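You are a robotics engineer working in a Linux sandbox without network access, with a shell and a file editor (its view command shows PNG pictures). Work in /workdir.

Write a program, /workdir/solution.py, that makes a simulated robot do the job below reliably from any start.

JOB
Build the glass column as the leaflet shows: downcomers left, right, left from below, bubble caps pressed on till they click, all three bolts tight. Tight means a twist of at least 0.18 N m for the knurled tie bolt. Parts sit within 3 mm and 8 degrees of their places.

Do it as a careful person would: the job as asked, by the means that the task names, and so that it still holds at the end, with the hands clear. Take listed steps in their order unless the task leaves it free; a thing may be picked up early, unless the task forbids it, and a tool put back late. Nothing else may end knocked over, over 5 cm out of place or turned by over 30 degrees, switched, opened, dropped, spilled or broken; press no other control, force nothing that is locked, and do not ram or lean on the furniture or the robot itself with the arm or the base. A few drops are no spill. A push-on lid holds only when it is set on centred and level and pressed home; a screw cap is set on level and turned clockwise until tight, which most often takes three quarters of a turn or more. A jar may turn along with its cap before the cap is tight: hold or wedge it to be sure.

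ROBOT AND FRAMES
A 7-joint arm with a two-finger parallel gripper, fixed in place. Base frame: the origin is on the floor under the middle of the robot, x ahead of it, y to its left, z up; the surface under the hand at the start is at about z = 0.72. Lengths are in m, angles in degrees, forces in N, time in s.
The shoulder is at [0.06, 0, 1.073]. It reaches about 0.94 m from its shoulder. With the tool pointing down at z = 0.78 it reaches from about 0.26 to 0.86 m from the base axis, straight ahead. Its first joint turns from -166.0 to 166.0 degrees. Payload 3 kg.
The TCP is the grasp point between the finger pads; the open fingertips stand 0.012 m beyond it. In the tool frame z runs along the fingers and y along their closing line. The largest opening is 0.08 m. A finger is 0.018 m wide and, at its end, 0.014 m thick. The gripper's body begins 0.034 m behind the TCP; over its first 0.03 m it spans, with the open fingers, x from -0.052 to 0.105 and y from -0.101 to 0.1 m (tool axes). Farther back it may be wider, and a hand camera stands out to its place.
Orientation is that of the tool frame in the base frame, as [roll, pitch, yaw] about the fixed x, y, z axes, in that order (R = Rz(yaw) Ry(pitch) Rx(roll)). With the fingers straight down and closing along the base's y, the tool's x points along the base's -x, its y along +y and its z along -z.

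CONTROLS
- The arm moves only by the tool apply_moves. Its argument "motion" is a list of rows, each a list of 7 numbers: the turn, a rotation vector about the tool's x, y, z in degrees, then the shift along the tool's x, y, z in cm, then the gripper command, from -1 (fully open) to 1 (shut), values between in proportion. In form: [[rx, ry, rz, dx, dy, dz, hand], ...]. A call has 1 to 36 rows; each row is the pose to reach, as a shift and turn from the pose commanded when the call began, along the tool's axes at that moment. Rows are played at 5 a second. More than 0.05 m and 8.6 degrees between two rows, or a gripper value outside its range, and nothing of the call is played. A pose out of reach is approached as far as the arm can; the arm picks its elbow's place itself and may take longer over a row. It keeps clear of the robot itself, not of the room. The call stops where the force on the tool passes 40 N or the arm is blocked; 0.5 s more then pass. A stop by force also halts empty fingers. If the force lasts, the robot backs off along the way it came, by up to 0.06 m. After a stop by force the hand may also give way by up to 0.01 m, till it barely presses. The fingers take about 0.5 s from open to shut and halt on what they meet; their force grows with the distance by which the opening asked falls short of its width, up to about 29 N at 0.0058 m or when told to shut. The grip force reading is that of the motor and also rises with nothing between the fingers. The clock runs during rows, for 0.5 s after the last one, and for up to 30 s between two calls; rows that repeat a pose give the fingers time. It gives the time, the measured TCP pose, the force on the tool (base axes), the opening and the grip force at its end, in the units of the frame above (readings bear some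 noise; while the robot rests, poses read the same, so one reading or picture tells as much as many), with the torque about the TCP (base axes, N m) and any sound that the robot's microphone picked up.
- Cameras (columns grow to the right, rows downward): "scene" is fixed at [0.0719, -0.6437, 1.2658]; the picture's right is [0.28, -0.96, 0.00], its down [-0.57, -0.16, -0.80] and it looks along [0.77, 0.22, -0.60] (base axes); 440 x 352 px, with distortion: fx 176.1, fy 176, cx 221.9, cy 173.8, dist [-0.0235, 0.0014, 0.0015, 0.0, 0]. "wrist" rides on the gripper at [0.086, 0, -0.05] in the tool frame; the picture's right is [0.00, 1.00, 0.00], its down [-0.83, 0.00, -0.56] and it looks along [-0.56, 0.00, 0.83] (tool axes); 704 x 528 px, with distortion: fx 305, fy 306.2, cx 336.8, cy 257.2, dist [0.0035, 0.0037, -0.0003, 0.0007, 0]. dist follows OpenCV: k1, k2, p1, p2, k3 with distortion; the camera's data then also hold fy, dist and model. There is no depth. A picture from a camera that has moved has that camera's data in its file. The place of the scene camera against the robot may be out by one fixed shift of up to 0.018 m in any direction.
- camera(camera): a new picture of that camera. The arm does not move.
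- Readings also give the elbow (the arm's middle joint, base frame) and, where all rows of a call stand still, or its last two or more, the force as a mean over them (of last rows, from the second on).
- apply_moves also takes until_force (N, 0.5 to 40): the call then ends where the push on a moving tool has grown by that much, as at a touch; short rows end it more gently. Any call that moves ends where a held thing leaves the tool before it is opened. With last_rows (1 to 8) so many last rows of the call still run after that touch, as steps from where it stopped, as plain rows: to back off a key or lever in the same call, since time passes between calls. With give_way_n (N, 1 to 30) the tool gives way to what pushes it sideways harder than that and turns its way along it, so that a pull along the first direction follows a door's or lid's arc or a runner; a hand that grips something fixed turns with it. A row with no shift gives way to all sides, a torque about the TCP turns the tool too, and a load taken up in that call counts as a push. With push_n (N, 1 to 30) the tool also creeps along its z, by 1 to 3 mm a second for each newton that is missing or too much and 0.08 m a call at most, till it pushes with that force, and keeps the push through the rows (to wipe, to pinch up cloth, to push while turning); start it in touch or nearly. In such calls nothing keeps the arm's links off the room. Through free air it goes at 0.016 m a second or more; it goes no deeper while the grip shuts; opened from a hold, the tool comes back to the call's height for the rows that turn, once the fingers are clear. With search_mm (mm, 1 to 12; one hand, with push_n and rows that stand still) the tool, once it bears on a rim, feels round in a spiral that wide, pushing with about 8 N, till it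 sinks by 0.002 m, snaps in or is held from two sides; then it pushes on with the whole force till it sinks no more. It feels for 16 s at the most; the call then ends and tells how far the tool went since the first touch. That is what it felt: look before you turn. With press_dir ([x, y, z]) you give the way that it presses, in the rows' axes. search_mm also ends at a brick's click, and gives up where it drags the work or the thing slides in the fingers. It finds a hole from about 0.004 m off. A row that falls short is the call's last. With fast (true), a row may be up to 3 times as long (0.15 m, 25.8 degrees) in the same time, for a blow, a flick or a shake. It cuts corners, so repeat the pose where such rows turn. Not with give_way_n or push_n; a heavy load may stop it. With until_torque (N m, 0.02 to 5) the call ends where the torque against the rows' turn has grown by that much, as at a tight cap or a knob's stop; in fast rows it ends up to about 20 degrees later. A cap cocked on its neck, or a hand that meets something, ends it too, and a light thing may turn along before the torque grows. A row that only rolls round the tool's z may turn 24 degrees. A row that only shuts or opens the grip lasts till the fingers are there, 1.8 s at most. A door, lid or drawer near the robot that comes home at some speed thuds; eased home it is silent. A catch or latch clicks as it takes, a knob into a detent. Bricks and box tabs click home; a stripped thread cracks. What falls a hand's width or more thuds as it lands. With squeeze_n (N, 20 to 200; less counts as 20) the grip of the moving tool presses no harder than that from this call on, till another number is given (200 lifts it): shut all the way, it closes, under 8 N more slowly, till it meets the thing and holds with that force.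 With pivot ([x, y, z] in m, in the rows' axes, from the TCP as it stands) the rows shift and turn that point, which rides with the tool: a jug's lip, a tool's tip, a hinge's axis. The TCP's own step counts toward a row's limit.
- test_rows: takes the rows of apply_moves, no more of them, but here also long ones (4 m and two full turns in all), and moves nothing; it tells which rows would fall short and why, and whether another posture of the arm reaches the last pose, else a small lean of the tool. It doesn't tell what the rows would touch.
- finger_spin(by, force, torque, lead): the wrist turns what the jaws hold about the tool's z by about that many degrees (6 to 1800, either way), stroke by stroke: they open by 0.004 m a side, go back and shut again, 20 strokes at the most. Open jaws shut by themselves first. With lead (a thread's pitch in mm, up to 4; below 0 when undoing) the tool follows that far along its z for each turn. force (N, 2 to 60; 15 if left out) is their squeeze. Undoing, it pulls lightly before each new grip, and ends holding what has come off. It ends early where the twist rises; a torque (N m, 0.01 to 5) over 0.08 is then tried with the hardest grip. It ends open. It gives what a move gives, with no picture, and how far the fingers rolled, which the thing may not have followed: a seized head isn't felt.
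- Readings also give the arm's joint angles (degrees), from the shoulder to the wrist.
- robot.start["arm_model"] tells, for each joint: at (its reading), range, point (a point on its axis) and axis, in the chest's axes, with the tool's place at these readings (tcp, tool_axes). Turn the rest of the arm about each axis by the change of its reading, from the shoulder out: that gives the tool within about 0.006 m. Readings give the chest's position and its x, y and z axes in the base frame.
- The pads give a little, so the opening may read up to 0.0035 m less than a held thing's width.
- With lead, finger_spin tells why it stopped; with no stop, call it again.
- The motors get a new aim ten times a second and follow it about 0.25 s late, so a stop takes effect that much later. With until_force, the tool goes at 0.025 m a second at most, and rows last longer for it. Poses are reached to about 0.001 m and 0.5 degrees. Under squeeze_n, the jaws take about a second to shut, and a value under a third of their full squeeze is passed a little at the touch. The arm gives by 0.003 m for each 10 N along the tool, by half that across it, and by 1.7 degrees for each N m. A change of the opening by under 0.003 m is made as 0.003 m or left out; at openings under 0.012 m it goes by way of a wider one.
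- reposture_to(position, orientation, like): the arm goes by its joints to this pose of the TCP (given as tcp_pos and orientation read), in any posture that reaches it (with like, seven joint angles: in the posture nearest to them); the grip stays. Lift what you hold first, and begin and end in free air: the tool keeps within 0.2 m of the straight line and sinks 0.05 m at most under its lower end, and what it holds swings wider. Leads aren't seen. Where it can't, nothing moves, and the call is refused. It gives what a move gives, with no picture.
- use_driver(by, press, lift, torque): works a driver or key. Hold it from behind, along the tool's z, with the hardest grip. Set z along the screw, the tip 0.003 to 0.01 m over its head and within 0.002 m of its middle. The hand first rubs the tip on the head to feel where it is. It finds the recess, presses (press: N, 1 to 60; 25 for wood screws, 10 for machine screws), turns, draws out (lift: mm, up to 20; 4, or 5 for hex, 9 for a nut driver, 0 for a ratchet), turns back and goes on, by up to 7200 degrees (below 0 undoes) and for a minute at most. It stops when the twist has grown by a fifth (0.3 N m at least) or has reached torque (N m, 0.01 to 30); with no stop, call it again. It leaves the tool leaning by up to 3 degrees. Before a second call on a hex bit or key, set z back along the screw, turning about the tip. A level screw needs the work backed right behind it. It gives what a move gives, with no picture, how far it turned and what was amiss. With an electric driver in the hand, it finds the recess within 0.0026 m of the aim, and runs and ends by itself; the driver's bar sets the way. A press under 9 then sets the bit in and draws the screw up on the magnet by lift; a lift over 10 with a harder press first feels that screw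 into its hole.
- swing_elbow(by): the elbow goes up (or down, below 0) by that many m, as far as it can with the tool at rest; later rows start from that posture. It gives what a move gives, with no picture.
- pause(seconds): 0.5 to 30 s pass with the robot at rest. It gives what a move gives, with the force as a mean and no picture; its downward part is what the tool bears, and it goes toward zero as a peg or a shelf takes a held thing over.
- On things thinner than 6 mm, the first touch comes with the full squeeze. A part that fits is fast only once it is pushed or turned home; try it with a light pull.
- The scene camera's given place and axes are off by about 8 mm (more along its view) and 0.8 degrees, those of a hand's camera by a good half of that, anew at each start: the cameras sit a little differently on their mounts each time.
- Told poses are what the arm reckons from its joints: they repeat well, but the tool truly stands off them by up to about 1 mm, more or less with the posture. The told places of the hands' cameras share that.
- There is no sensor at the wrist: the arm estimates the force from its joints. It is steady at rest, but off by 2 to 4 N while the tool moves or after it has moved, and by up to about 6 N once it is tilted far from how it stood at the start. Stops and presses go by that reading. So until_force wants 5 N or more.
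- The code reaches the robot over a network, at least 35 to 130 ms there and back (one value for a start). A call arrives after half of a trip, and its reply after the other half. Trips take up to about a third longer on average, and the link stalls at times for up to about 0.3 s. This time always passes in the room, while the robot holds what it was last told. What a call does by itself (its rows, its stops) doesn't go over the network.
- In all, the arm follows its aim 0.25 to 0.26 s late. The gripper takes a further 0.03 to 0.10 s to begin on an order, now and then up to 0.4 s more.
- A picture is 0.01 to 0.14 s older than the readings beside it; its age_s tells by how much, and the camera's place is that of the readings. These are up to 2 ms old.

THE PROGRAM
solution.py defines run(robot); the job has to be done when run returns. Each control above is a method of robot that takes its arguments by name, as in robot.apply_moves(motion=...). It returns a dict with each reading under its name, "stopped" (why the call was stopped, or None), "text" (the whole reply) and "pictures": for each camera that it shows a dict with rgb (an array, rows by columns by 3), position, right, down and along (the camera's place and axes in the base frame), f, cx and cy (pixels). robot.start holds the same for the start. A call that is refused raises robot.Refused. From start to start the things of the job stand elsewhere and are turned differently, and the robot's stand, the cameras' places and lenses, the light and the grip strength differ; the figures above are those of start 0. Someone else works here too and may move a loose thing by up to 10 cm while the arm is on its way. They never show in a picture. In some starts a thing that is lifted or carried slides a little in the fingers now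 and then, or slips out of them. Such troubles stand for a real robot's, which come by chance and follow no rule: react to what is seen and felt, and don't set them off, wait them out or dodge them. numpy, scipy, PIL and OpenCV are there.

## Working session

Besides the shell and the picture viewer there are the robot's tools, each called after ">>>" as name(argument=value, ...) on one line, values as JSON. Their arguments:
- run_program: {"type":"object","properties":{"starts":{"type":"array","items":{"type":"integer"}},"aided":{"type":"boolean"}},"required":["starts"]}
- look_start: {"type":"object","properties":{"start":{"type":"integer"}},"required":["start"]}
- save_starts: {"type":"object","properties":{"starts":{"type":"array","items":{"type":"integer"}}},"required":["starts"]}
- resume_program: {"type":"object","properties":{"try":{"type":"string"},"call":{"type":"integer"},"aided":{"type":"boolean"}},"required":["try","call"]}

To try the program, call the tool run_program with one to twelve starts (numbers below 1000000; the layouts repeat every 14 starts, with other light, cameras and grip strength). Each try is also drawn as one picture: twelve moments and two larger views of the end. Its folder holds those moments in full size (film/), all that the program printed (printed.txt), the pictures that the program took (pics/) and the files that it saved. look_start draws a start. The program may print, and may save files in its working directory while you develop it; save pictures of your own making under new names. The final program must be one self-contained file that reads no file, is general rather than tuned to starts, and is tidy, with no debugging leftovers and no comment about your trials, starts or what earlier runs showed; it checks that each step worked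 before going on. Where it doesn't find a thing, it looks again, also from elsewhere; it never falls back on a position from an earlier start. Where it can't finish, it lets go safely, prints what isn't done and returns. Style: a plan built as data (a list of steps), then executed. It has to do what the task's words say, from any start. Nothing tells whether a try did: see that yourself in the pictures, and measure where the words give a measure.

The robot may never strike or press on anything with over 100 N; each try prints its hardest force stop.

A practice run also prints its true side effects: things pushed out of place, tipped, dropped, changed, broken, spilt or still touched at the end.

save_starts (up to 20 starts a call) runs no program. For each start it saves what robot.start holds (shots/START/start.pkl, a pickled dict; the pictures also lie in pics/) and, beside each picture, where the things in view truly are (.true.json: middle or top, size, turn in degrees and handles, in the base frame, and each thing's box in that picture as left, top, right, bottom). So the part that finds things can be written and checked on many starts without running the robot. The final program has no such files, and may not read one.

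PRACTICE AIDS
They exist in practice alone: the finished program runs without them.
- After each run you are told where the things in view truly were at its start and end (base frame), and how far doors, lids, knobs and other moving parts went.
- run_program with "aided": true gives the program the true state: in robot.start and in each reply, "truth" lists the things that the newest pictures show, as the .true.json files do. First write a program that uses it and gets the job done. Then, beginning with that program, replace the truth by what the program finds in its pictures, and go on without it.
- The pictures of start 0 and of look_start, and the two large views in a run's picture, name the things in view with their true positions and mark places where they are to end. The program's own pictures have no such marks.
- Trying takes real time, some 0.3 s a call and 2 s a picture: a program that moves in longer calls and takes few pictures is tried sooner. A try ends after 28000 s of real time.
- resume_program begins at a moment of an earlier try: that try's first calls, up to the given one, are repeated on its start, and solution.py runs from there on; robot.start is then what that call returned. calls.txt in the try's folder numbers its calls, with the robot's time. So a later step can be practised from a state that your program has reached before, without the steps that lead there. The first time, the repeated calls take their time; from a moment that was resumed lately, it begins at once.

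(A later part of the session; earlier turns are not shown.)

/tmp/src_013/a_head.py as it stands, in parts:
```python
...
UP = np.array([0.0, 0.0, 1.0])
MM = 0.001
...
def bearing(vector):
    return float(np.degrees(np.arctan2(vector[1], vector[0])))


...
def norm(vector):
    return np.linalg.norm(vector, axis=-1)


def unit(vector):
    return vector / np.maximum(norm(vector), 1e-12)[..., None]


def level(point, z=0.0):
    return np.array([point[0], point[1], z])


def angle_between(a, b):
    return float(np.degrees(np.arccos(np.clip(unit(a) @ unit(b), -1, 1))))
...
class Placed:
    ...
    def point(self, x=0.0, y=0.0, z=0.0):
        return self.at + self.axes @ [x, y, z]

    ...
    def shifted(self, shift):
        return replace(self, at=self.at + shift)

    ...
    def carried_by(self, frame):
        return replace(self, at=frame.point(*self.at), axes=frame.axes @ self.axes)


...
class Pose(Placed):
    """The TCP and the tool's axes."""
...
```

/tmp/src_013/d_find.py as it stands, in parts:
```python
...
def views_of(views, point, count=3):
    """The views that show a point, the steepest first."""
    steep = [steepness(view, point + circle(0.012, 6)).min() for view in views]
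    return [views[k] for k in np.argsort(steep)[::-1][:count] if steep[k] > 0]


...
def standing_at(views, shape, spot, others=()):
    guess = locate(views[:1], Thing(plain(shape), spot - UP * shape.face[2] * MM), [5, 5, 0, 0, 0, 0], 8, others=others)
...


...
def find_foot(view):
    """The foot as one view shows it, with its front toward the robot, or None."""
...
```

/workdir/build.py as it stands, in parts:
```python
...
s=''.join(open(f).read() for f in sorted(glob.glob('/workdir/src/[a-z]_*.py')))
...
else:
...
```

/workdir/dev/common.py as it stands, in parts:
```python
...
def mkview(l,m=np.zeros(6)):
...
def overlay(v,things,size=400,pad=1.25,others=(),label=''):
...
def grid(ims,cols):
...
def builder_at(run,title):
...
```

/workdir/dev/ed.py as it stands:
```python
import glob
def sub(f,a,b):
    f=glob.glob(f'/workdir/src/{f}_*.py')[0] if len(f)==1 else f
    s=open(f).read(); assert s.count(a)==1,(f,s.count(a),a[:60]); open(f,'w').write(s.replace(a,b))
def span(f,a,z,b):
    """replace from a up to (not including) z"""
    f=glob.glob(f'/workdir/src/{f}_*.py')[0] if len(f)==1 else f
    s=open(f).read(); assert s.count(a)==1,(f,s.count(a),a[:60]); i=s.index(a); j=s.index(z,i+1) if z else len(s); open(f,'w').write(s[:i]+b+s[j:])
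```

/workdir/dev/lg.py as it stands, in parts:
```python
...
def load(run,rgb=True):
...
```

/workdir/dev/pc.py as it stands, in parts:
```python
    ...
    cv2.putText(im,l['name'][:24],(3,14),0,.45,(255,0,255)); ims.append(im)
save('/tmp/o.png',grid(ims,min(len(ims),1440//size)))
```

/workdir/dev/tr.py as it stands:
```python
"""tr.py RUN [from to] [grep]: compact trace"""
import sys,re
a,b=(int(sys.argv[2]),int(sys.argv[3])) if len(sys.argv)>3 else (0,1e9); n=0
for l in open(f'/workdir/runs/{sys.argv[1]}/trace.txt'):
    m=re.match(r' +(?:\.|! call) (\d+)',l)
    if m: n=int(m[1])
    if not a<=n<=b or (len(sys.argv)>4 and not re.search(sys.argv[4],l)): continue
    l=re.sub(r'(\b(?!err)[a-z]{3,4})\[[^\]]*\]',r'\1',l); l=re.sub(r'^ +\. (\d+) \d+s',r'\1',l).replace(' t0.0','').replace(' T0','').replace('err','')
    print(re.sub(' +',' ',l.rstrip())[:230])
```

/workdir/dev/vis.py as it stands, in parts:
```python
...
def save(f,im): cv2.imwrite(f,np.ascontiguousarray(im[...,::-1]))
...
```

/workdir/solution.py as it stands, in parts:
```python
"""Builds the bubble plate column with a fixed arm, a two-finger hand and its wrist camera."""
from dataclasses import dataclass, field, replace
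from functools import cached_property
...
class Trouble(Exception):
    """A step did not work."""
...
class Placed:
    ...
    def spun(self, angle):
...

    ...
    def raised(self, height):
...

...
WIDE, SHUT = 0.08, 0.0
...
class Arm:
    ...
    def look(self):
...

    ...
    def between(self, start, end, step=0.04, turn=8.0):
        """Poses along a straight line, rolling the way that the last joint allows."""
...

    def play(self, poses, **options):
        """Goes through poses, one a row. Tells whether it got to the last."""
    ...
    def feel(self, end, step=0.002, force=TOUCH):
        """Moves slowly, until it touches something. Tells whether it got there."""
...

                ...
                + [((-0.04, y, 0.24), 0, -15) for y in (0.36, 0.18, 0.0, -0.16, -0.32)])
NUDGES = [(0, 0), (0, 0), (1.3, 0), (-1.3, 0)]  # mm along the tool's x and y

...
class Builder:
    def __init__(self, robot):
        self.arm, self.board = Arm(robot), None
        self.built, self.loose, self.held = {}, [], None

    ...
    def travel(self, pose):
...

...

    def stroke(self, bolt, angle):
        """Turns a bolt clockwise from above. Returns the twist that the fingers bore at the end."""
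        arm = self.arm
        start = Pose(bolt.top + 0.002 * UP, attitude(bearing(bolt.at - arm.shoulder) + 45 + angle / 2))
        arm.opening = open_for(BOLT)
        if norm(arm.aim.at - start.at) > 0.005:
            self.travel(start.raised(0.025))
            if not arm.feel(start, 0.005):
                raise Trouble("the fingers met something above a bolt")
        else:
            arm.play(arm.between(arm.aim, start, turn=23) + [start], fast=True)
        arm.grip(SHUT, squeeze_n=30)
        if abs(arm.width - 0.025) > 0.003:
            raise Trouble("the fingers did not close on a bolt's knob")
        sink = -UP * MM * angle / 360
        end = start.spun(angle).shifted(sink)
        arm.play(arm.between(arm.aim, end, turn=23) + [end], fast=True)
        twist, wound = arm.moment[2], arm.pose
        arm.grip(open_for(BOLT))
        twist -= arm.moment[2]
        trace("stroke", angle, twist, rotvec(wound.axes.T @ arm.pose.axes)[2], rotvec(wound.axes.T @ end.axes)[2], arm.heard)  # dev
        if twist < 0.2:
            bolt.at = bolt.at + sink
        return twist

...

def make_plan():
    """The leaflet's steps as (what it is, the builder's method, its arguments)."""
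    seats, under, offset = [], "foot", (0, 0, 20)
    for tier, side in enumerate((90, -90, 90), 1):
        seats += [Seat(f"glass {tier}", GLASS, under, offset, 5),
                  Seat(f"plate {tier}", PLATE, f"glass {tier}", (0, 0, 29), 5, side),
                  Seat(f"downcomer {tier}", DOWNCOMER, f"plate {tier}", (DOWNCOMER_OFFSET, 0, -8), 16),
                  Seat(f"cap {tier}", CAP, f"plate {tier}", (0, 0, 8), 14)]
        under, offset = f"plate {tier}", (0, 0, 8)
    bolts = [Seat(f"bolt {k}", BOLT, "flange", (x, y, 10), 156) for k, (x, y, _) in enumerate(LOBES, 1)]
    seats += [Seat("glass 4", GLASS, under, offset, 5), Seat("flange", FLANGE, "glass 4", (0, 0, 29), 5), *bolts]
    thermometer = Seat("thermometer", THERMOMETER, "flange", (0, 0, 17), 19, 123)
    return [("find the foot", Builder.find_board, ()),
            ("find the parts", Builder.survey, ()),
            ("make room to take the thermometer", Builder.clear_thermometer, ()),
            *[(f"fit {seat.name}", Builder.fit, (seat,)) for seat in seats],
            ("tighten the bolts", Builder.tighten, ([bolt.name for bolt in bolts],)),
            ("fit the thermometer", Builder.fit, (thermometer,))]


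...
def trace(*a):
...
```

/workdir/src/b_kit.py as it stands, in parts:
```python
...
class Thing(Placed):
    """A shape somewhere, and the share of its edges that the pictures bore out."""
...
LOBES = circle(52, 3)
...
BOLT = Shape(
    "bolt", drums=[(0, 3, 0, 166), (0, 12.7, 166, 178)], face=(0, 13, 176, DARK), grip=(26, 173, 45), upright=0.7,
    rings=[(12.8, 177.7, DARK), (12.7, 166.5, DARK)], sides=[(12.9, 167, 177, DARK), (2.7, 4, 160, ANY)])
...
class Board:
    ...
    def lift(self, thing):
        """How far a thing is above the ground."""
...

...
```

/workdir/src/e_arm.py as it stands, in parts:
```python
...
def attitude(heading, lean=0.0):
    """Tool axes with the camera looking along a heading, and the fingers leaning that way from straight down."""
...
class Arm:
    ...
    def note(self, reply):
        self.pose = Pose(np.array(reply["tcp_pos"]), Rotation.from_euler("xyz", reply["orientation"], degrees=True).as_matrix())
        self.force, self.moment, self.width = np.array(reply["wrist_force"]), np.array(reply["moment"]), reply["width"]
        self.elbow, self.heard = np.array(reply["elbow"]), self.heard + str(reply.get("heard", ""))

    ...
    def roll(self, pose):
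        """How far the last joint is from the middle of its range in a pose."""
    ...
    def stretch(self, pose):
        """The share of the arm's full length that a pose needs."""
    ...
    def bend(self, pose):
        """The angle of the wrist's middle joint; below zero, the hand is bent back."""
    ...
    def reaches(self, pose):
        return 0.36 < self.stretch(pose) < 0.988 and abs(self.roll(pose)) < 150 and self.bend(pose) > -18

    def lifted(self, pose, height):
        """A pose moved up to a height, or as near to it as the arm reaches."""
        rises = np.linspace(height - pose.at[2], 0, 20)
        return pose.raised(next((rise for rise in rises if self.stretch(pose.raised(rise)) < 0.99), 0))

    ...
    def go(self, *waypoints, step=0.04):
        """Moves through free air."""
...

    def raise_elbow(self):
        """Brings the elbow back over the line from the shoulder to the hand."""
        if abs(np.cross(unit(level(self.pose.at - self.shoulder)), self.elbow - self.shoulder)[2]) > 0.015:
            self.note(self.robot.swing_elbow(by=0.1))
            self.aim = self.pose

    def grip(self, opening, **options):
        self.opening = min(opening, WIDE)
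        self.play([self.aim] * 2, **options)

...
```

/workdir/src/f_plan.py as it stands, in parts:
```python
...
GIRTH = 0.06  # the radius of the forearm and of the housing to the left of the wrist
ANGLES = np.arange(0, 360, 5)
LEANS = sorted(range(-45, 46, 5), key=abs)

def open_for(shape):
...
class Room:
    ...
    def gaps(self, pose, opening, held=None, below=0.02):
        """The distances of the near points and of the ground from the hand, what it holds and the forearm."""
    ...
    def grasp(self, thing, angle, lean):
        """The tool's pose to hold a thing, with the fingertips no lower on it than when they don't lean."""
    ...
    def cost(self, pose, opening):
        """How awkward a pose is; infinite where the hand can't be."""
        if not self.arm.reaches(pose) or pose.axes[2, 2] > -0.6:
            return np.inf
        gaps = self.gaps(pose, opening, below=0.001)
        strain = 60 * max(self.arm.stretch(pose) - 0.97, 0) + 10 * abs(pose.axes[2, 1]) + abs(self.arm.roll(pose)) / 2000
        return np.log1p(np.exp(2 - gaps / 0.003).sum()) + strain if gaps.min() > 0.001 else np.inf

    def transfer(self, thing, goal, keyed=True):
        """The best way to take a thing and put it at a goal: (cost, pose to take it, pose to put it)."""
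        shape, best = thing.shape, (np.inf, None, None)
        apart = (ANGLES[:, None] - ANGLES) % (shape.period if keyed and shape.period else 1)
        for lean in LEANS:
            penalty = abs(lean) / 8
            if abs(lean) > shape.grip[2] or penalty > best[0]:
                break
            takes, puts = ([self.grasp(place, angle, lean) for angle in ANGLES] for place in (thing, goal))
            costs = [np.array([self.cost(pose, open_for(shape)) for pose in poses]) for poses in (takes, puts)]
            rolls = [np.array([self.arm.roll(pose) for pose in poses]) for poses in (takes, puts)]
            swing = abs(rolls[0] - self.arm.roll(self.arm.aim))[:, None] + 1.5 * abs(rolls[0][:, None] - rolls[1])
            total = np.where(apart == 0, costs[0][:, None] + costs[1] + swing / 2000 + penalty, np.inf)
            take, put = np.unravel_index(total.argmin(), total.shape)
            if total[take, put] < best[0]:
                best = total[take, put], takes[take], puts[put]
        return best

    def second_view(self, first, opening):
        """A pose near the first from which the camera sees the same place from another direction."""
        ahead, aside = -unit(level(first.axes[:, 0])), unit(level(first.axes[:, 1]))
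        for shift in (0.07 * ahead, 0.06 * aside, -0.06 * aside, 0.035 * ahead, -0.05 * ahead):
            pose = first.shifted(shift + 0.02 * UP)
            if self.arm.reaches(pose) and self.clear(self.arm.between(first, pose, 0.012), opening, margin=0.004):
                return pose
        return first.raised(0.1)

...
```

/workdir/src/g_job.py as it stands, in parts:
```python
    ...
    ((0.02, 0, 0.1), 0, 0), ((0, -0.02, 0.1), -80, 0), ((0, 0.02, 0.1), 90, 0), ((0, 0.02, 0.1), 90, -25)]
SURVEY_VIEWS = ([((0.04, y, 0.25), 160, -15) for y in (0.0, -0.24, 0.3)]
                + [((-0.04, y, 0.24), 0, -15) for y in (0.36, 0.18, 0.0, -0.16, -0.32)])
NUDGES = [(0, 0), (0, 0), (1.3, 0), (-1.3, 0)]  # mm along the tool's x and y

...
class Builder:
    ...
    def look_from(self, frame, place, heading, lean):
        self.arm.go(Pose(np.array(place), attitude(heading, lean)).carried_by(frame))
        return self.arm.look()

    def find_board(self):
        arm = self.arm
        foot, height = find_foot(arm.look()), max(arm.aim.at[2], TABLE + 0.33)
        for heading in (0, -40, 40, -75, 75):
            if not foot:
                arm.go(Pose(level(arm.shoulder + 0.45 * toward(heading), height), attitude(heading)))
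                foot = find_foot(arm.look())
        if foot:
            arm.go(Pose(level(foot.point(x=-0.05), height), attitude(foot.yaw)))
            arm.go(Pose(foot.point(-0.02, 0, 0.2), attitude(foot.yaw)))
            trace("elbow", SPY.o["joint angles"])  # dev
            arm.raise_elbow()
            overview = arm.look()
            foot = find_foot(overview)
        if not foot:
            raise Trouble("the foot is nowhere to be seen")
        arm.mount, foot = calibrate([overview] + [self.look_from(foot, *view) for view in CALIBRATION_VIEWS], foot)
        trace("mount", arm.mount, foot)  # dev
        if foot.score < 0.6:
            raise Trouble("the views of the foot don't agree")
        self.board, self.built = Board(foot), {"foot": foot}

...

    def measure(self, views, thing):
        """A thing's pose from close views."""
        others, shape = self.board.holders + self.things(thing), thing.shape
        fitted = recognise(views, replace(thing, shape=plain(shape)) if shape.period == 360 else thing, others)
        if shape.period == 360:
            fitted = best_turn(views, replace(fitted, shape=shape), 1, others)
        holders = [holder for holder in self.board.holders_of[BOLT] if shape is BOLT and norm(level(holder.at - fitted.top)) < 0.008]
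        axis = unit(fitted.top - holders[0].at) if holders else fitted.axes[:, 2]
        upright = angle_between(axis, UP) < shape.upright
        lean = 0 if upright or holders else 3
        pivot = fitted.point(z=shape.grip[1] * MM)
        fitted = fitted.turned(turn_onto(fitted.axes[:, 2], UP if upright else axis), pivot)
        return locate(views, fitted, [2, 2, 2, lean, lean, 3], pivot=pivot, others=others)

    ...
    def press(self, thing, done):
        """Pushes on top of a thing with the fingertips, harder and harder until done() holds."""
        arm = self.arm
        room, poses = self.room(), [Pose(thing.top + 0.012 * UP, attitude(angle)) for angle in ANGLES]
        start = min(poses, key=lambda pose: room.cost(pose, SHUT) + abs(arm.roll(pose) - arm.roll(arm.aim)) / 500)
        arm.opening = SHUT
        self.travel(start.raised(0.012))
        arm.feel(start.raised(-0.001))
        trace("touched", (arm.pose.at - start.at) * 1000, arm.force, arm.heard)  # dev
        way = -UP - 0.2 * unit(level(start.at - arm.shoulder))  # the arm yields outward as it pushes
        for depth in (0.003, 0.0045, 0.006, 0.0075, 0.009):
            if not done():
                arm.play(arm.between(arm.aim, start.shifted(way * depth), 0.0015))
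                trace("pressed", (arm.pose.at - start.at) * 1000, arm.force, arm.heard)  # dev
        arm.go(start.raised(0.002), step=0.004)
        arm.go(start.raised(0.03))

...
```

```bash
cd /workdir/dev; python - <<'E'
from ed import *
span('f','''        return np.log1p(np.exp(2''','''    def second_view''','''        if gaps.min() < 0.001:
            return np.inf
        return np.log1p(np.exp(2 - gaps / 0.003).sum()) + (0.002 / gaps.min()) ** 2 + strain

    def transfer(self, thing, goal, keyed=True):
        """The best way to take a thing and put it at a goal: (cost, pose to take it, pose to put it)."""
        shape, best = thing.shape, (np.inf, None, None)
        for step, lean in product((15, 5), LEANS):
            penalty, angles = abs(lean) / 8, np.arange(0, 360, step)
            if abs(lean) > shape.grip[2] or penalty > best[0] or (step == 5 and best[0] < 7):
                continue
            takes, puts = ([self.grasp(place, angle, lean) for angle in angles] for place in (thing, goal))
            costs = [np.array([self.cost(pose, open_for(shape)) for pose in poses]) for poses in (takes, puts)]
            rolls = [np.array([self.arm.roll(pose) for pose in poses]) for poses in (takes, puts)]
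            swing = abs(rolls[0] - self.arm.roll(self.arm.aim))[:, None] + 1.5 * abs(rolls[0][:, None] - rolls[1])
            apart = (angles[:, None] - angles) % (shape.period if keyed and shape.period else 1)
            total = np.where(apart == 0, costs[0][:, None] + costs[1] + swing / 2000 + penalty, np.inf)
            take, put = np.unravel_index(total.argmin(), total.shape)
            if total[take, put] < best[0]:
                best = total[take, put], takes[take], puts[put]
        return best

''')
sub('f','ANGLES = np.arange(0, 360, 5)\n','')
sub('g','for angle in ANGLES]','for angle in range(0, 360, 15)]')
sub('e','self.stretch(pose) < 0.988','self.stretch(pose) < 0.992'); sub('e','< 0.99), 0))','< 0.993), 0))')
span('e','    def raise_elbow','    def grip(','''    def raise_elbow(self):
        """Brings the elbow back over the line from the shoulder to the hand, which points down in free air."""
        if max(abs(self.joints[2]), abs(self.joints[4])) > 10:
            like = [bearing(self.aim.at - self.shoulder), 0, 0, 115, 0, self.bend(self.aim), self.roll(self.aim) * -1 - 45]
            angles = Rotation.from_matrix(self.aim.axes).as_euler("xyz", degrees=True)
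            self.note(self.robot.reposture_to(position=self.aim.at.tolist(), orientation=angles.tolist(), like=list(map(float, like))))
            self.aim = self.pose

''')
sub('e','self.roll(self.aim) * -1 - 45','-45 - self.roll(self.aim)')
sub('e','self.elbow, self.heard = np.array(reply["elbow"]),','self.joints, self.heard = reply["joint angles"],')
sub('g','''        self.arm.go(Pose(np.array(place), attitude(heading, lean)).carried_by(frame))
''','''        pose = Pose(np.array(place), attitude(heading, lean)).carried_by(frame)
        while self.arm.stretch(pose) > 0.97:
            pose = pose.shifted(0.01 * unit(level(self.arm.shoulder - pose.at)))
        self.arm.go(pose)
''')
span('g','''            arm.go(Pose(foot.point(-0.02, 0, 0.2)''','''            foot = find_foot(overview)''','''            arm.raise_elbow()
            overview = self.look_from(foot, (-0.02, 0, 0.2), 0, 0)
''')
span('g','''        holders = [holder for holder in self.board.holders_of[BOLT]''','''        pivot = fitted''','''        holes = [hole for hole in self.bolt_holes() if shape is BOLT and norm(level(hole - fitted.top)) < 0.008]
        axis = unit(fitted.top - holes[0]) if holes else fitted.axes[:, 2]
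        upright = angle_between(axis, UP) < shape.upright
        lean = 0 if upright or holes else 3
''')
sub('g','''    def measure(self''','''    def bolt_holes(self):
        return [holder.at for holder in self.board.holders_of[BOLT]] + [self.built["foot"].point(x, y, 0.014) for x, y, _ in LOBES * MM]

    def measure(self''')
sub('g','''            if not done():
''','''            if depth < 0.007 or not done():
''')
E
cd ..; python build.py dev 014_start12 'fit bolt 1'
```

```text
resume at call 305
1303 lines
```

>>> resume_program(try="014_start12", call=305, aided=true)

```text
start 12: the program ran to its end; ended at 582 s after 119 calls; force stops 0; side effects: none; picture: runs/015_start12/film.png
truly, at the start (base frame, m): sight glass middle [0.765, 0.475, 0.749], turned -90.0 degrees; bubble plate middle [0.77, 0.28, 0.75], turned 90.0 degrees; brass downcomer middle [0.595, -0.04, 0.75], turned -90.0 degrees; sight glass middle [0.765, 0.38, 0.749], turned -90.0 degrees; bubble plate middle [0.68, 0.28, 0.75], turned -90.0 degrees; brass downcomer middle [0.595, -0.095, 0.75], turned -90.0 degrees; sight glass middle [0.68, 0.458, 0.749], turned -1.0 degrees; bubble plate middle [0.59, 0.28, 0.75], turned 90.0 degrees; brass downcomer middle [0.595, -0.15, 0.75], turned -90.0 degrees; sight glass middle [0.665, 0.38, 0.749], turned -90.0 degrees; three-lobed head flange middle [0.648, -0.235, 0.757], turned -90.0 degrees; dial thermometer middle [0.528, -0.127, 0.751], turned -59.0 degrees; bubble cap middle [0.623, -0.006, 0.741], turned 30.0 degrees; bubble cap middle [0.655, -0.095, 0.741], turned -90.0 degrees; bubble cap middle [0.672, -0.149, 0.741], turned -35.0 degrees; knurled tie bolt middle [0.77, -0.05, 0.821], turned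 -90.0 degrees
truly, at the end (base frame, m): sight glass middle [0.64, 0.11, 0.88], turned -46.0 degrees; bubble plate middle [0.641, 0.11, 0.866], turned 90.0 degrees; sight glass middle [0.641, 0.11, 0.806], turned -75.0 degrees; bubble plate middle [0.641, 0.11, 0.792], turned 90.0 degrees; brass downcomer middle [0.641, 0.092, 0.826], turned -45.0 degrees; sight glass middle [0.64, 0.11, 0.843], turned 29.0 degrees; bubble plate middle [0.641, 0.11, 0.829], turned -90.0 degrees; sight glass middle [0.641, 0.11, 0.769], turned -105.0 degrees; three-lobed head flange middle [0.654, 0.11, 0.91], turned -90.0 degrees; dial thermometer middle [0.528, -0.127, 0.751], turned -59.0 degrees; bubble cap middle [0.641, 0.11, 0.799], turned 30.0 degrees; bubble cap middle [0.641, 0.11, 0.836], turned -30.0 degrees; knurled tie bolt middle [0.692, 0.11, 0.834], turned -119.0 degrees; knurled tie bolt middle [0.614, 0.155, 0.834], turned -30.0 degrees; knurled tie bolt middle [0.77, -0.22, 0.821], turned -90.0 degrees; column foot middle [0.645, 0.11, 0.744], turned -90.0 degrees
  no bolt is to be seen
  no bolt is to be seen
  the bolt is no longer where it was
  no bolt is to be seen
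not done: fit bolt 3, tighten the bolts, fit the thermometer
```

```bash
cd /workdir/dev; python tr.py 015_start12 0 999 'placed|lowered|lined|exam|survey|^ *[a-z!]' | cut -c1-170; cat lg.py | head -20; python - <<'E'
from common import *
b=builder_at('015_start12','fit bolt 3')
L=load('../runs/015_start12',0); V=[mkview(l,l['mount']) for l in L[-8:]]
t=Thing(BOLT,b.board.holders_of[BOLT][2].at); ims=[]
near=views_of(V,t.top); print([V.index(v) for v in near])
f=standing_at(near,BOLT,t.point(z=.176),b.board.holders); print(f.at,f.score,f.tilt,b.board.lift(f))
for v in near: ims.append(overlay(v,[t],400))
save(grid(ims,3),'/tmp/o.png')
E
```

```text
fit bolt 1
309 examined bolt s84 [0.3,0.0,0.1] y-0/-90;
317 lined up [0.16 0.33 4.95]
320 lowered [-0.29 0.71 -0.26] [-1.9 1.9 0.5]
325 placed bolt s75 [0.4,-0.2,0.5] y0/-119; [ 0.44 0.02 -0.49] 0.01
fit bolt 2
329 examined bolt s82 [0.4,-0.2,0.0] y-0/-90;
337 lined up [-0.3 -0.12 5.83]
340 lowered [-1.06 0.05 -0.57] [-0.7 -0.7 1.6]
345 placed bolt s80 [0.2,-0.0,0.5] y-0/-30; [ 0.03 -0.15 -0.55] -0.00
fit bolt 3
363 survey 1 ther s63 t1.8 [0.4,0.3,0.8] y152/-59;
 no bolt is to be seen
fit bolt 3
382 survey 1 ther s59 t1.8 [0.4,0.3,0.5] y151/-59;
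 no bolt is to be seen
fit bolt 3
401 survey 2 bolt s49 t2.2 [-152.5,-185.5,-13.0] y-0/-119; ther s63 t1.6 [0.4,0.4,0.7] y152/-59;
405 examined bolt s26 t2.8 [-143.5,-191.1,-12.7] y0/-119;
 the bolt is no longer where it was
fit bolt 3
423 survey 1 ther s65 t1.5 [0.5,0.0,0.6] y151/-59;
 no bolt is to be seen
not done: fit bolt 3, tighten the bolts, fit the thermometer
import pickle,glob,sys,cv2,numpy as np
def load(run,rgb=True):
    L=pickle.load(open(run+'/log.pkl','rb'))
    fs=[f for f in sorted(glob.glob(run+'/pics/*.png'),key=lambda f:int(f.split('/')[-1].split('_')[0])) if '/000_' not in f]
    fs=fs[-len(L):]
    for l,f in zip(L,fs):
        l['file']=f
        if rgb: l['pic']['rgb']=np.ascontiguousarray(cv2.imread(f)[...,::-1])
    return L
if __name__=='__main__':
    print(' '.join(l['file'] for l in load(sys.argv[1],0) if any(k in l['name'] for k in sys.argv[2:])))Traceback (most recent call last):
  File "<stdin>", line 3, in <module>
  File "/workdir/dev/common.py", line 9, in mkview
    o=l['o']; v=View(l['pic'],LENS if l.get('lens') is None else l['lens'],m,Pose(np.array(o['tcp_pos']),Rotation.from_euler('xyz',o['orientation'],degrees=True).as_matrix()),o['width']); v.tcp,v.tool=v.pose.at,v.pose.axes; v.l=l; return v
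                ~~~~^^^^^^^^^^^^^^^^^^^^^^^^^^^^^^^^^^^^^^^^^^^^^^^^^^^^^^^^^^^^^^^^^^^^^^^^^^^^^^^^^^^^^^^^^^^^^^^^^^^^^^^^^^^^^^^^^^^^^^^^^^^^^^^^^^^^^^^^^^^^^^^^^^^^^^^^^^^^^^^^^^^^^^
  File "/workdir/src/c_view.py", line 25, in __init__
    self.rgb = cv2.GaussianBlur(np.asarray(picture["rgb"], np.float32), (0, 0), 0.7)
                                           ~~~~~~~^^^^^^^
KeyError: 'rgb'
```

View /tmp/o.png

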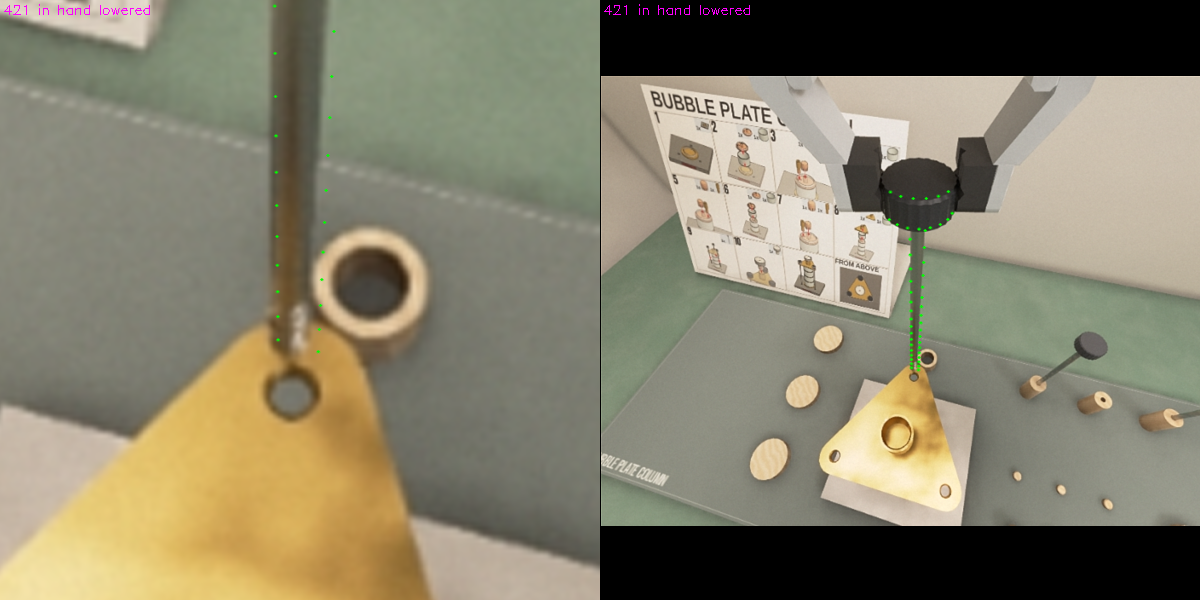

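```bash
cd /workdir/dev; grep -n "def save" -A4 vis.py; python - <<'E'
from common import *
b=builder_at('015_start12','fit bolt 3')
L=load('../runs/015_start12'); V=[mkview(l,l['mount']) for l in L[-8:]]
t=Thing(BOLT,b.board.holders_of[BOLT][2].at); ims=[]
near=views_of(V,t.top); print([V.index(v) for v in near])
f=standing_at(near,BOLT,t.point(z=.176),b.board.holders); print(f.at,f.score,f.tilt,b.board.lift(f))
ims=[cv2.resize(v.picture['rgb'],(352,264)) for v in V]
cv2.imwrite('/tmp/o.png',grid(ims,4)[...,::-1])
E
```

```text
24:def save(f,im): cv2.imwrite(f,np.ascontiguousarray(im[...,::-1]))
25-def toolof(o): return np.array(o['tcp_pos']),Rot.from_euler('xyz',o['orientation'],degrees=True).as_matrix()
[]
[ 0.77 -0.22  0.73] 0.0 0.0 1.1102230246251565e-16
```

View /tmp/o.png

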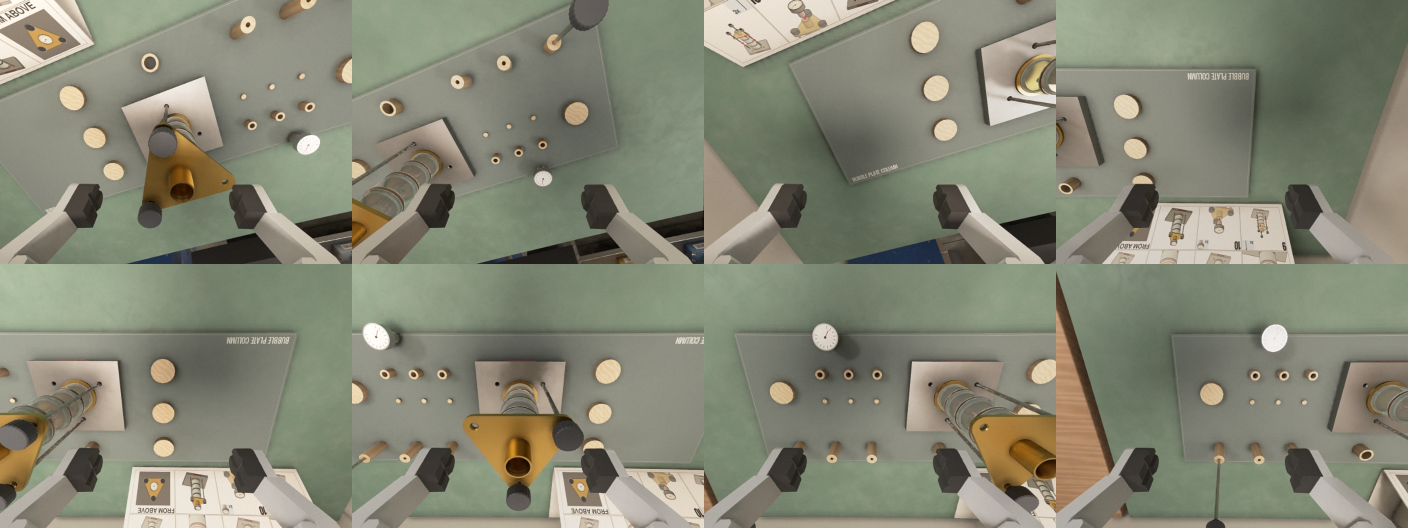

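```bash
cd /workdir/dev; sed -n '1,3p;304,308p;345p' ../runs/015_start12/calls.txt | cut -c1-120; python - <<'E'
from ed import *
sub('g','''for y in (0.36, 0.18, 0.0, -0.16, -0.32)])''','''for y in (0.36, 0.18, 0.0, -0.16, -0.32)]
                + [((0.07, y, 0.28), 0, 0) for y in (-0.33, -0.2)])''')
sub('g','(0.0, -0.24, 0.3)','(0.0, -0.28, 0.3)')
E
cd ..; python build.py dev 015_start12 'fit bolt 3'
```

```text
1 0.1 s camera
2 4.1 s apply_moves
3 6.0 s apply_moves
304 407.8 s apply_moves
305 407.9 s camera
306 410.3 s apply_moves
307 410.3 s camera
308 411.5 s apply_moves
345 467.0 s camera
resume at call 345
1304 lines
```

>>> resume_program(try="015_start12", call=345, aided=true)

```text
start 12: the program ran to its end; ended at 1147 s after 408 calls; force stops 2, the hardest at 40 N; side effects: none; picture: runs/016_start12/film.png
truly, at the start (base frame, m): sight glass middle [0.765, 0.475, 0.749], turned -90.0 degrees; bubble plate middle [0.77, 0.28, 0.75], turned 90.0 degrees; brass downcomer middle [0.595, -0.04, 0.75], turned -90.0 degrees; sight glass middle [0.765, 0.38, 0.749], turned -90.0 degrees; bubble plate middle [0.68, 0.28, 0.75], turned -90.0 degrees; brass downcomer middle [0.595, -0.095, 0.75], turned -90.0 degrees; sight glass middle [0.68, 0.458, 0.749], turned -1.0 degrees; bubble plate middle [0.59, 0.28, 0.75], turned 90.0 degrees; brass downcomer middle [0.595, -0.15, 0.75], turned -90.0 degrees; sight glass middle [0.665, 0.38, 0.749], turned -90.0 degrees; three-lobed head flange middle [0.648, -0.235, 0.757], turned -90.0 degrees; dial thermometer middle [0.528, -0.127, 0.751], turned -59.0 degrees; bubble cap middle [0.623, -0.006, 0.741], turned 30.0 degrees; bubble cap middle [0.655, -0.095, 0.741], turned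 -90.0 degrees; bubble cap middle [0.672, -0.149, 0.741], turned -35.0 degrees; knurled tie bolt middle [0.77, -0.05, 0.821], turned -90.0 degrees
truly, at the end (base frame, m): sight glass middle [0.646, 0.09, 0.88], turned -61.0 degrees; bubble plate middle [0.646, 0.09, 0.866], turned 74.0 degrees; sight glass middle [0.647, 0.09, 0.806], turned -91.0 degrees; bubble plate middle [0.647, 0.09, 0.792], turned 74.0 degrees; sight glass middle [0.646, 0.091, 0.843], turned 13.0 degrees; bubble plate middle [0.647, 0.09, 0.829], turned -106.0 degrees; sight glass middle [0.646, 0.091, 0.769], turned -121.0 degrees; three-lobed head flange middle [0.659, 0.087, 0.91], turned -106.0 degrees; dial thermometer middle [0.528, -0.127, 0.751], turned -59.0 degrees; knurled tie bolt middle [0.696, 0.077, 0.828], turned 121.0 degrees; knurled tie bolt middle [0.633, 0.141, 0.828], turned -75.0 degrees; knurled tie bolt middle [0.609, 0.055, 0.828], turned -103.0 degrees; column foot middle [0.651, 0.089, 0.744], turned -106.0 degrees; column kit board middle [0.67, 0.11, 0.748], turned -90.0 degrees; column leaflet middle [0.941, 0.407, 0.853], turned -90.0 degrees
   ! call 676 stopped in row 3: the force on the tool passed its limit at 40 N (the readings are from after the stop); the commanded pose is now the measured on
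  the bolts do not get tight
   ! call 745 stopped in row 6: the held thing left the tool; the commanded pose is now the measured one {} [0.6959, 0.1122, 0.9166] [3.6, 0.7, -0.3] 0.0
   ! call 748 stopped in row 1: the force on the tool passed its limit at 40 N (the readings are from after the stop); the commanded pose is now the measured on
  the fingers did not close on a bolt's knob
  the fingers met something above a bolt
  the fingers met something above a bolt
not done: tighten the bolts, fit the thermometer
```

```bash
cd /workdir/dev; python tr.py 016_start12 0 999 'stroke' | awk '{printf "%s:%s/%s/%s%s  ", $1,$4,$5,$6,$7; if(NR%7==0&&NR<=21||NR>21&&NR%3==0)print ""}'; echo;  python tr.py 016_start12 0 999 'round' | sed 's/ s[0-9]*//g' | cut -c1-200
```

```text
395:-0.03/0.00/-0.16  401:-0.07/0.10/-0.26  407:-0.01/-0.50/-0.36  413:-0.03/0.00/-0.16  419:-0.02/-0.50/-0.36  425:0.00/0.00/-0.06  431:-0.03/0.00/-0.06  
438:-0.05/-0.40/-0.34  444:-0.02/0.00/-0.14  450:-0.03/0.00/-0.14  456:0.00/-0.60/-0.44  462:-0.03/0.00/0.06  468:-0.03/-0.10/-0.24  474:-0.03/-0.20/-0.34  
481:-0.01/0.00/-0.17  487:0.00/0.00/-0.07  493:0.01/0.00/-0.17  499:-0.03/0.00/-0.17  505:-0.02/0.00/-0.17  511:-0.04/0.00/-0.17  517:-0.03/0.00/0.03  
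523:-0.03/0.00/-0.06  528:0.01/0.00/-0.14  533:-0.03/-0.30/-0.37  
539:-0.04/0.00/-0.16  544:-0.04/-0.60/-0.54  549:0.00/0.00/0.03  
555:-0.02/-0.50/-0.56  560:-0.07/-0.50/-0.34  565:-0.02/0.00/-0.17  
571:-0.01/0.00/0.04  576:-0.01/0.00/-0.04  581:0.21/-0.00/0.23  
587:-0.24/-0.10/-0.16  592:0.28/0.00/0.26  597:0.21/0.50/0.43  
603:-0.12/-0.10/-0.26  608:-0.10/0.00/-0.14  613:0.07/0.00/0.23  
619:0.14/0.00/-0.06  624:-0.06/-0.50/-0.24  629:0.40/0.50/0.53  
635:-0.01/0.00/-0.06  640:-0.02/0.00/-0.14  645:0.36/0.50/0.43  
651:0.06/-0.00/-0.16  656:0.12/0.00/0.26  661:0.22/0.10/0.53  
667:-0.01/0.00/-0.06  672:0.04/0.00/0.06  677:0.27/0.30/49.93  
683:0.08/0.00/-0.16  688:0.12/-0.00/-0.14  693:0.33/0.10/0.23  
699:0.04/0.00/-0.26  704:0.19/0.10/0.06  709:0.04/0.00/0.03  
717:0.35/0.10/0.14  723:0.13/0.00/-0.06  729:0.03/0.00/0.04  
735:0.13/0.10/-0.16  741:0.13/0.30/0.14  746:0.09/-0.00/134.84  

534 round bolt [0.4,-0.2,0.1] y0/80; bolt [0.2,-0.0,0.0] y-0/174; bolt [0.2,-0.4,-0.2] y0/144; flan [0.8,-0.3,0.1] y-0/-90; foot;
550 round bolt [0.4,-0.2,-0.1] y0/14; bolt [0.2,-0.0,-0.2] y-0/107; bolt [0.2,-0.4,-0.4] y0/78; flan [0.8,-0.3,0.1] y-0/-90; foot;
566 round bolt [0.4,-0.2,-0.3] y0/-52; bolt [0.2,-0.0,-0.3] y-0/41; bolt [0.2,-0.4,-0.6] y0/12; flan [0.8,-0.3,0.1] y-0/-90; foot [-0.0,-0.0,0.5] y-0/-90;
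582 round bolt [0.4,-0.2,0.5] y0/-115; bolt [0.2,-0.0,0.5] y-0/-19; bolt [0.2,-0.4,0.4] y0/-54; flan [0.8,-0.3,0.1] y-0/-90; foot;
598 round bolt [0.4,-0.2,0.3] y0/-144; bolt [0.2,-0.0,0.5] y-0/-43; bolt [0.2,-0.4,0.4] y0/-73; flan [0.8,-0.3,0.1] y-0/-90; foot [-0.0,-0.0,0.5] y-0/-90;
614 round bolt [0.4,-0.2,0.2] y0/-145; bolt [0.2,-0.0,0.3] y-0/-50; bolt [1.2,-0.4,0.3] y0/-77; flan [0.8,-0.3,0.1] y-0/-91; foot [-0.0,-0.0,0.5] y-0/-90;
630 round bolt [1.4,0.8,-0.0] y0/-147; bolt [0.2,-0.0,0.1] y-0/-51; bolt [2.2,-0.4,0.3] y0/-80; flan [1.8,0.7,0.1] y-0/-91; foot [1.0,-0.0,0.5] y-0/-91;
646 round bolt [1.4,0.8,-0.2] y0/-148; bolt [0.2,-0.0,-0.1] y-0/-52; bolt [2.2,-0.4,0.3] y0/-82; flan [1.8,0.7,0.1] y-0/-91; foot [1.0,-0.0,0.5] y-0/-91;
662 round bolt [1.4,1.8,-0.4] y0/-149; bolt [0.2,-0.0,-0.3] y-0/-54; bolt [2.2,-0.4,0.3] y0/-84; flan [1.8,0.7,0.1] y-0/-91; foot [1.0,-0.0,0.5] y-0/-91;
678 round bolt [1.4,1.8,-0.6] y0/-149; bolt [0.2,-0.0,-0.4] y-0/-56; bolt [2.2,-0.4,0.3] y0/-84; flan [1.8,0.7,0.1] y-0/-92; foot [1.0,-0.0,0.5] y-0/-91;
694 round bolt [2.4,1.8,-0.8] y0/-150; bolt [0.2,-0.0,-0.6] y-0/-58; bolt [3.2,-0.4,0.3] y0/-86; flan [1.8,0.7,0.1] y-0/-92; foot [1.0,1.0,0.5] y-0/-92;
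710 round bolt [2.4,1.8,-0.9] y0/-151; bolt [0.2,-0.0,-0.8] y-0/-59; bolt [3.2,-0.4,0.1] y0/-87; flan [1.8,0.7,0.1] y-0/-92; foot [2.0,1.0,0.5] y-0/-92;
```

View /workdir/runs/016_start12/film.png

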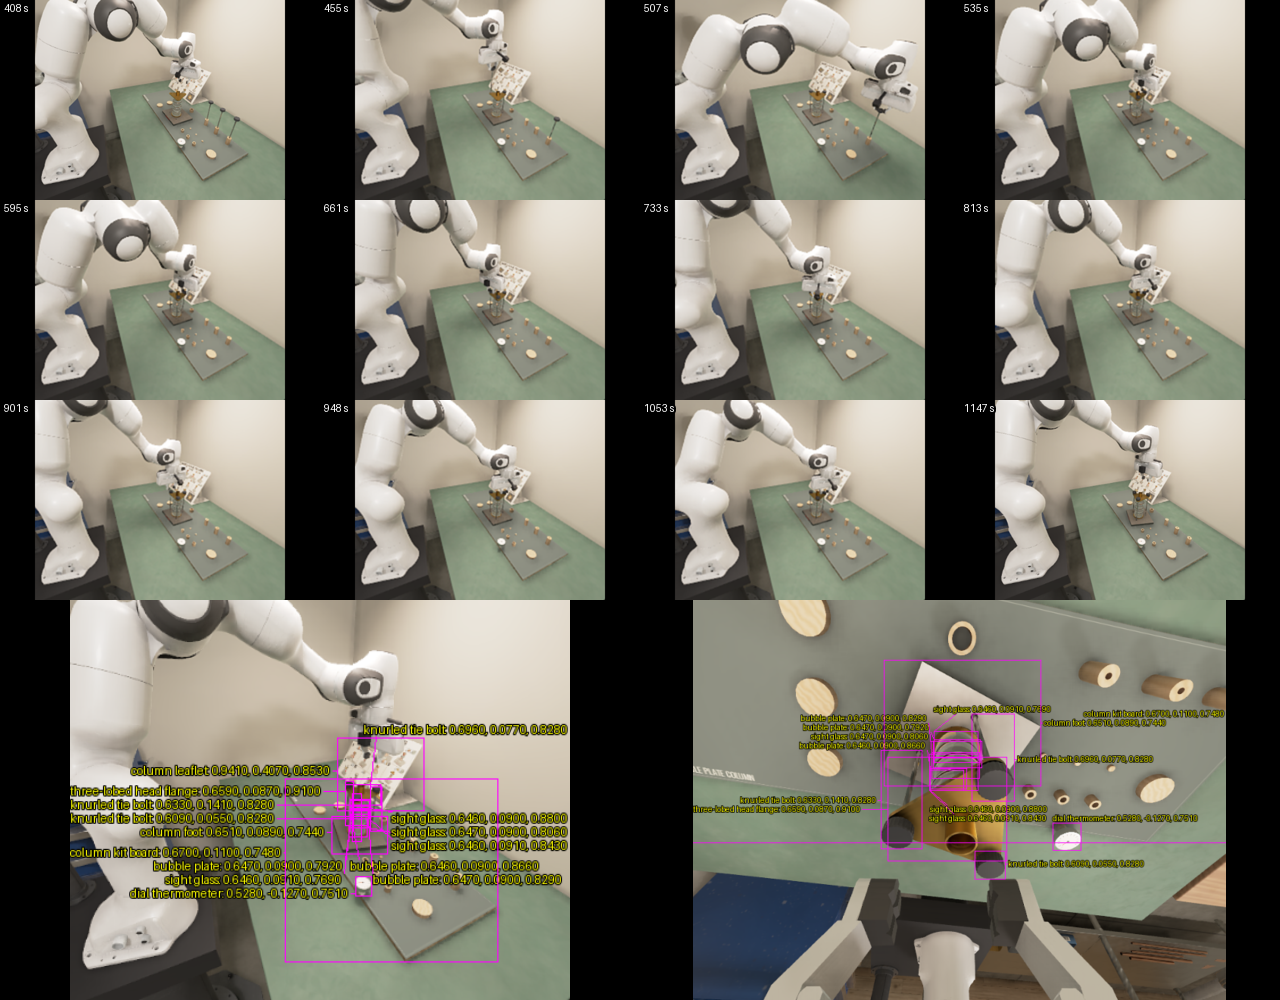

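```bash
cd /workdir/dev; python - <<'E'
from ed import *
span('g','    def stroke(self','def make_plan','''    def stroke(self, name, angle):
        """Turns a bolt clockwise by an angle at the most. Tells whether it was tight before that."""
        arm, bolt = self.arm, self.built[name]
        start = Pose(bolt.top + 0.002 * UP, attitude(bearing(bolt.at - arm.shoulder) + 45 + angle / 2))
        arm.opening = open_for(BOLT)
        if norm(arm.aim.at - start.at) > 0.005:
            self.travel(start.raised(0.025))
            if not arm.feel(start, 0.005):
                raise Trouble(f"the fingers met something above {name}")
        else:
            arm.play(arm.between(arm.aim, start, turn=23) + [start], fast=True)
        arm.grip(SHUT, squeeze_n=32)
        if abs(arm.width - 0.025) > 0.003:
            raise Trouble(f"the fingers did not close on {name}")
        end = start.spun(angle).raised(-PITCH * angle / 360)
        m0 = arm.moment[2]  # dev
        free = arm.play(arm.between(arm.aim, end, turn=angle / 11.5) + [end], fast=angle > 90, until_torque=TWIST)
        turned = arm.roll(start) - arm.roll(arm.pose)
        m1, o = arm.moment[2], SPY.o  # dev
        arm.grip(open_for(BOLT))
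        trace("stroke", angle, turned, m0, m1, arm.moment[2], o["wrist_force"], o["stopped"], arm.heard)  # dev
        self.turned[name] += turned
        self.built[name] = bolt.raised(-PITCH * turned / 360)
        return not free

    def tighten(self, names):
        """Runs the bolts down and then tightens them in turn, a little at a time, so that the flange stays level."""
        for name in names:
            for _ in range(12):
                if self.turned[name] < FREE_TURN - 30:
                    self.stroke(name, min(FREE_TURN - self.turned[name], 262))
        tight_rounds = 0
        for _ in range(12):
            tight_rounds += all([self.stroke(name, 30) for name in names])
            self.arm.look()  # dev
            trace("round", *[self.built[name] for name in names], self.built["flange"])  # dev
            if tight_rounds == 2:
                return self.arm.go(self.arm.aim.raised(0.04))
        raise Trouble("the bolts do not get tight")


''')
sub('g','self.built, self.loose, self.held = {}, [], None','self.built, self.loose, self.held, self.turned = {}, [], None, Counter()')
sub('a','from dataclasses','from collections import Counter\nfrom dataclasses')
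sub('g','NUDGES =','PITCH, FREE_TURN, TWIST = 0.001, 2080, 0.26  # m; degrees that a bolt turns with its knob still clear; N m\nNUDGES =')
E
cd ..; python build.py dev 016_start12 'tighten the bolts'; cat >> solution.py <<'E'
_t=Builder.tighten
def t2(s,names):
    for n in names: s.turned[n]=2022; s.built[n]=s.built[n].raised(-.00562)
    try: _t(s,names)
    except Trouble as e: print('  ',e)
    arm=s.arm
    for n in names:
        bolt=s.built[n]; start=Pose(bolt.top+.002*UP,attitude(60)); s.travel(start.raised(.025)); arm.feel(start,.005); m=[arm.moment[2]]; arm.grip(SHUT); m.append(arm.moment[2])
        for k in range(1,15): arm.play([start.spun(1.5*k)]*2); m.append(arm.moment[2])
        arm.grip(open_for(BOLT)); m.append(arm.moment[2]); arm.look(); trace('profile',np.array(m),bolt)
    arm.go(arm.aim.raised(.04))
Builder.tighten=t2
E
```

```text
resume at call 389
1307 lines
```

>>> resume_program(try="016_start12", call=550, aided=true)

```text
start 12: the program ran to its end; ended at 1075 s after 173 calls; force stops 0; side effects: none; picture: runs/017_start12/film.png
truly, at the start (base frame, m): sight glass middle [0.765, 0.475, 0.749], turned -90.0 degrees; bubble plate middle [0.77, 0.28, 0.75], turned 90.0 degrees; brass downcomer middle [0.595, -0.04, 0.75], turned -90.0 degrees; sight glass middle [0.765, 0.38, 0.749], turned -90.0 degrees; bubble plate middle [0.68, 0.28, 0.75], turned -90.0 degrees; brass downcomer middle [0.595, -0.095, 0.75], turned -90.0 degrees; sight glass middle [0.68, 0.458, 0.749], turned -1.0 degrees; bubble plate middle [0.59, 0.28, 0.75], turned 90.0 degrees; brass downcomer middle [0.595, -0.15, 0.75], turned -90.0 degrees; sight glass middle [0.665, 0.38, 0.749], turned -90.0 degrees; three-lobed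 head flange middle [0.648, -0.235, 0.757], turned -90.0 degrees; dial thermometer middle [0.528, -0.127, 0.751], turned -59.0 degrees; bubble cap middle [0.623, -0.006, 0.741], turned 30.0 degrees; bubble cap middle [0.655, -0.095, 0.741], turned -90.0 degrees; bubble cap middle [0.672, -0.149, 0.741], turned -35.0 degrees; knurled tie bolt middle [0.77, -0.05, 0.821], turned -90.0 degrees
truly, at the end (base frame, m): sight glass middle [0.64, 0.11, 0.88], turned -46.0 degrees; bubble plate middle [0.641, 0.11, 0.866], turned 89.0 degrees; sight glass middle [0.641, 0.11, 0.806], turned -76.0 degrees; bubble plate middle [0.641, 0.11, 0.792], turned 90.0 degrees; sight glass middle [0.64, 0.11, 0.843], turned 29.0 degrees; bubble plate middle [0.641, 0.11, 0.829], turned -90.0 degrees; sight glass middle [0.64, 0.11, 0.769], turned -106.0 degrees; three-lobed head flange middle [0.653, 0.11, 0.91], turned -90.0 degrees; dial thermometer middle [0.641, 0.11, 0.927], turned -87.0 degrees; knurled tie bolt middle [0.692, 0.11, 0.828], turned -130.0 degrees; knurled tie bolt middle [0.614, 0.155, 0.828], turned -41.0 degrees; knurled tie bolt middle [0.614, 0.065, 0.828], turned -71.0 degrees; column foot middle [0.645, 0.11, 0.744], turned -90.0 degrees; column kit board middle [0.67, 0.11, 0.748], turned -90.0 degrees
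   ! call 393 stopped in row 12: the torque grew by the amount asked; the commanded pose is now the measured one {} [0.6926, 0.1096, 0.9198] [0.6, 0.9, 0.5] 0.0
   ! call 445 stopped in row 11: the torque grew by the amount asked; the commanded pose is now the measured one {} [0.6145, 0.1549, 0.9192] [1.2, 0.1, -0.1] 0.
   ! call 450 stopped in row 8: the torque grew by the amount asked; the commanded pose is now the measured one {} [0.614, 0.0648, 0.9192] [1.5, 1.3, 1.2] 0.024
   ! call 456 stopped in row 3: the torque grew by the amount asked; the commanded pose is now the measured one {} [0.6927, 0.1103, 0.9198] [2.3, 0.7, 0.2] 0.02
   ! call 461 stopped in row 6: the torque grew by the amount asked; the commanded pose is now the measured one {} [0.6142, 0.1547, 0.9196] [0.5, 0.4, 1.0] 0.02
   ! call 466 stopped in row 3: the torque grew by the amount asked; the commanded pose is now the measured one {} [0.614, 0.0648, 0.9193] [3.1, 1.4, 1.5] 0.025
   ! call 472 stopped in row 2: the torque grew by the amount asked; the commanded pose is now the measured one {} [0.6924, 0.1104, 0.9195] [0.5, 0.9, 0.7] 0.02
   ! call 477 stopped in row 5: the torque grew by the amount asked; the commanded pose is now the measured one {} [0.614, 0.1543, 0.9193] [1.9, 0.5, 0.6] 0.024
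   ! call 482 stopped in row 6: the torque grew by the amount asked; the commanded pose is now the measured one {} [0.614, 0.0648, 0.9197] [1.0, 0.6, 0.3] 0.025
the column is built
```

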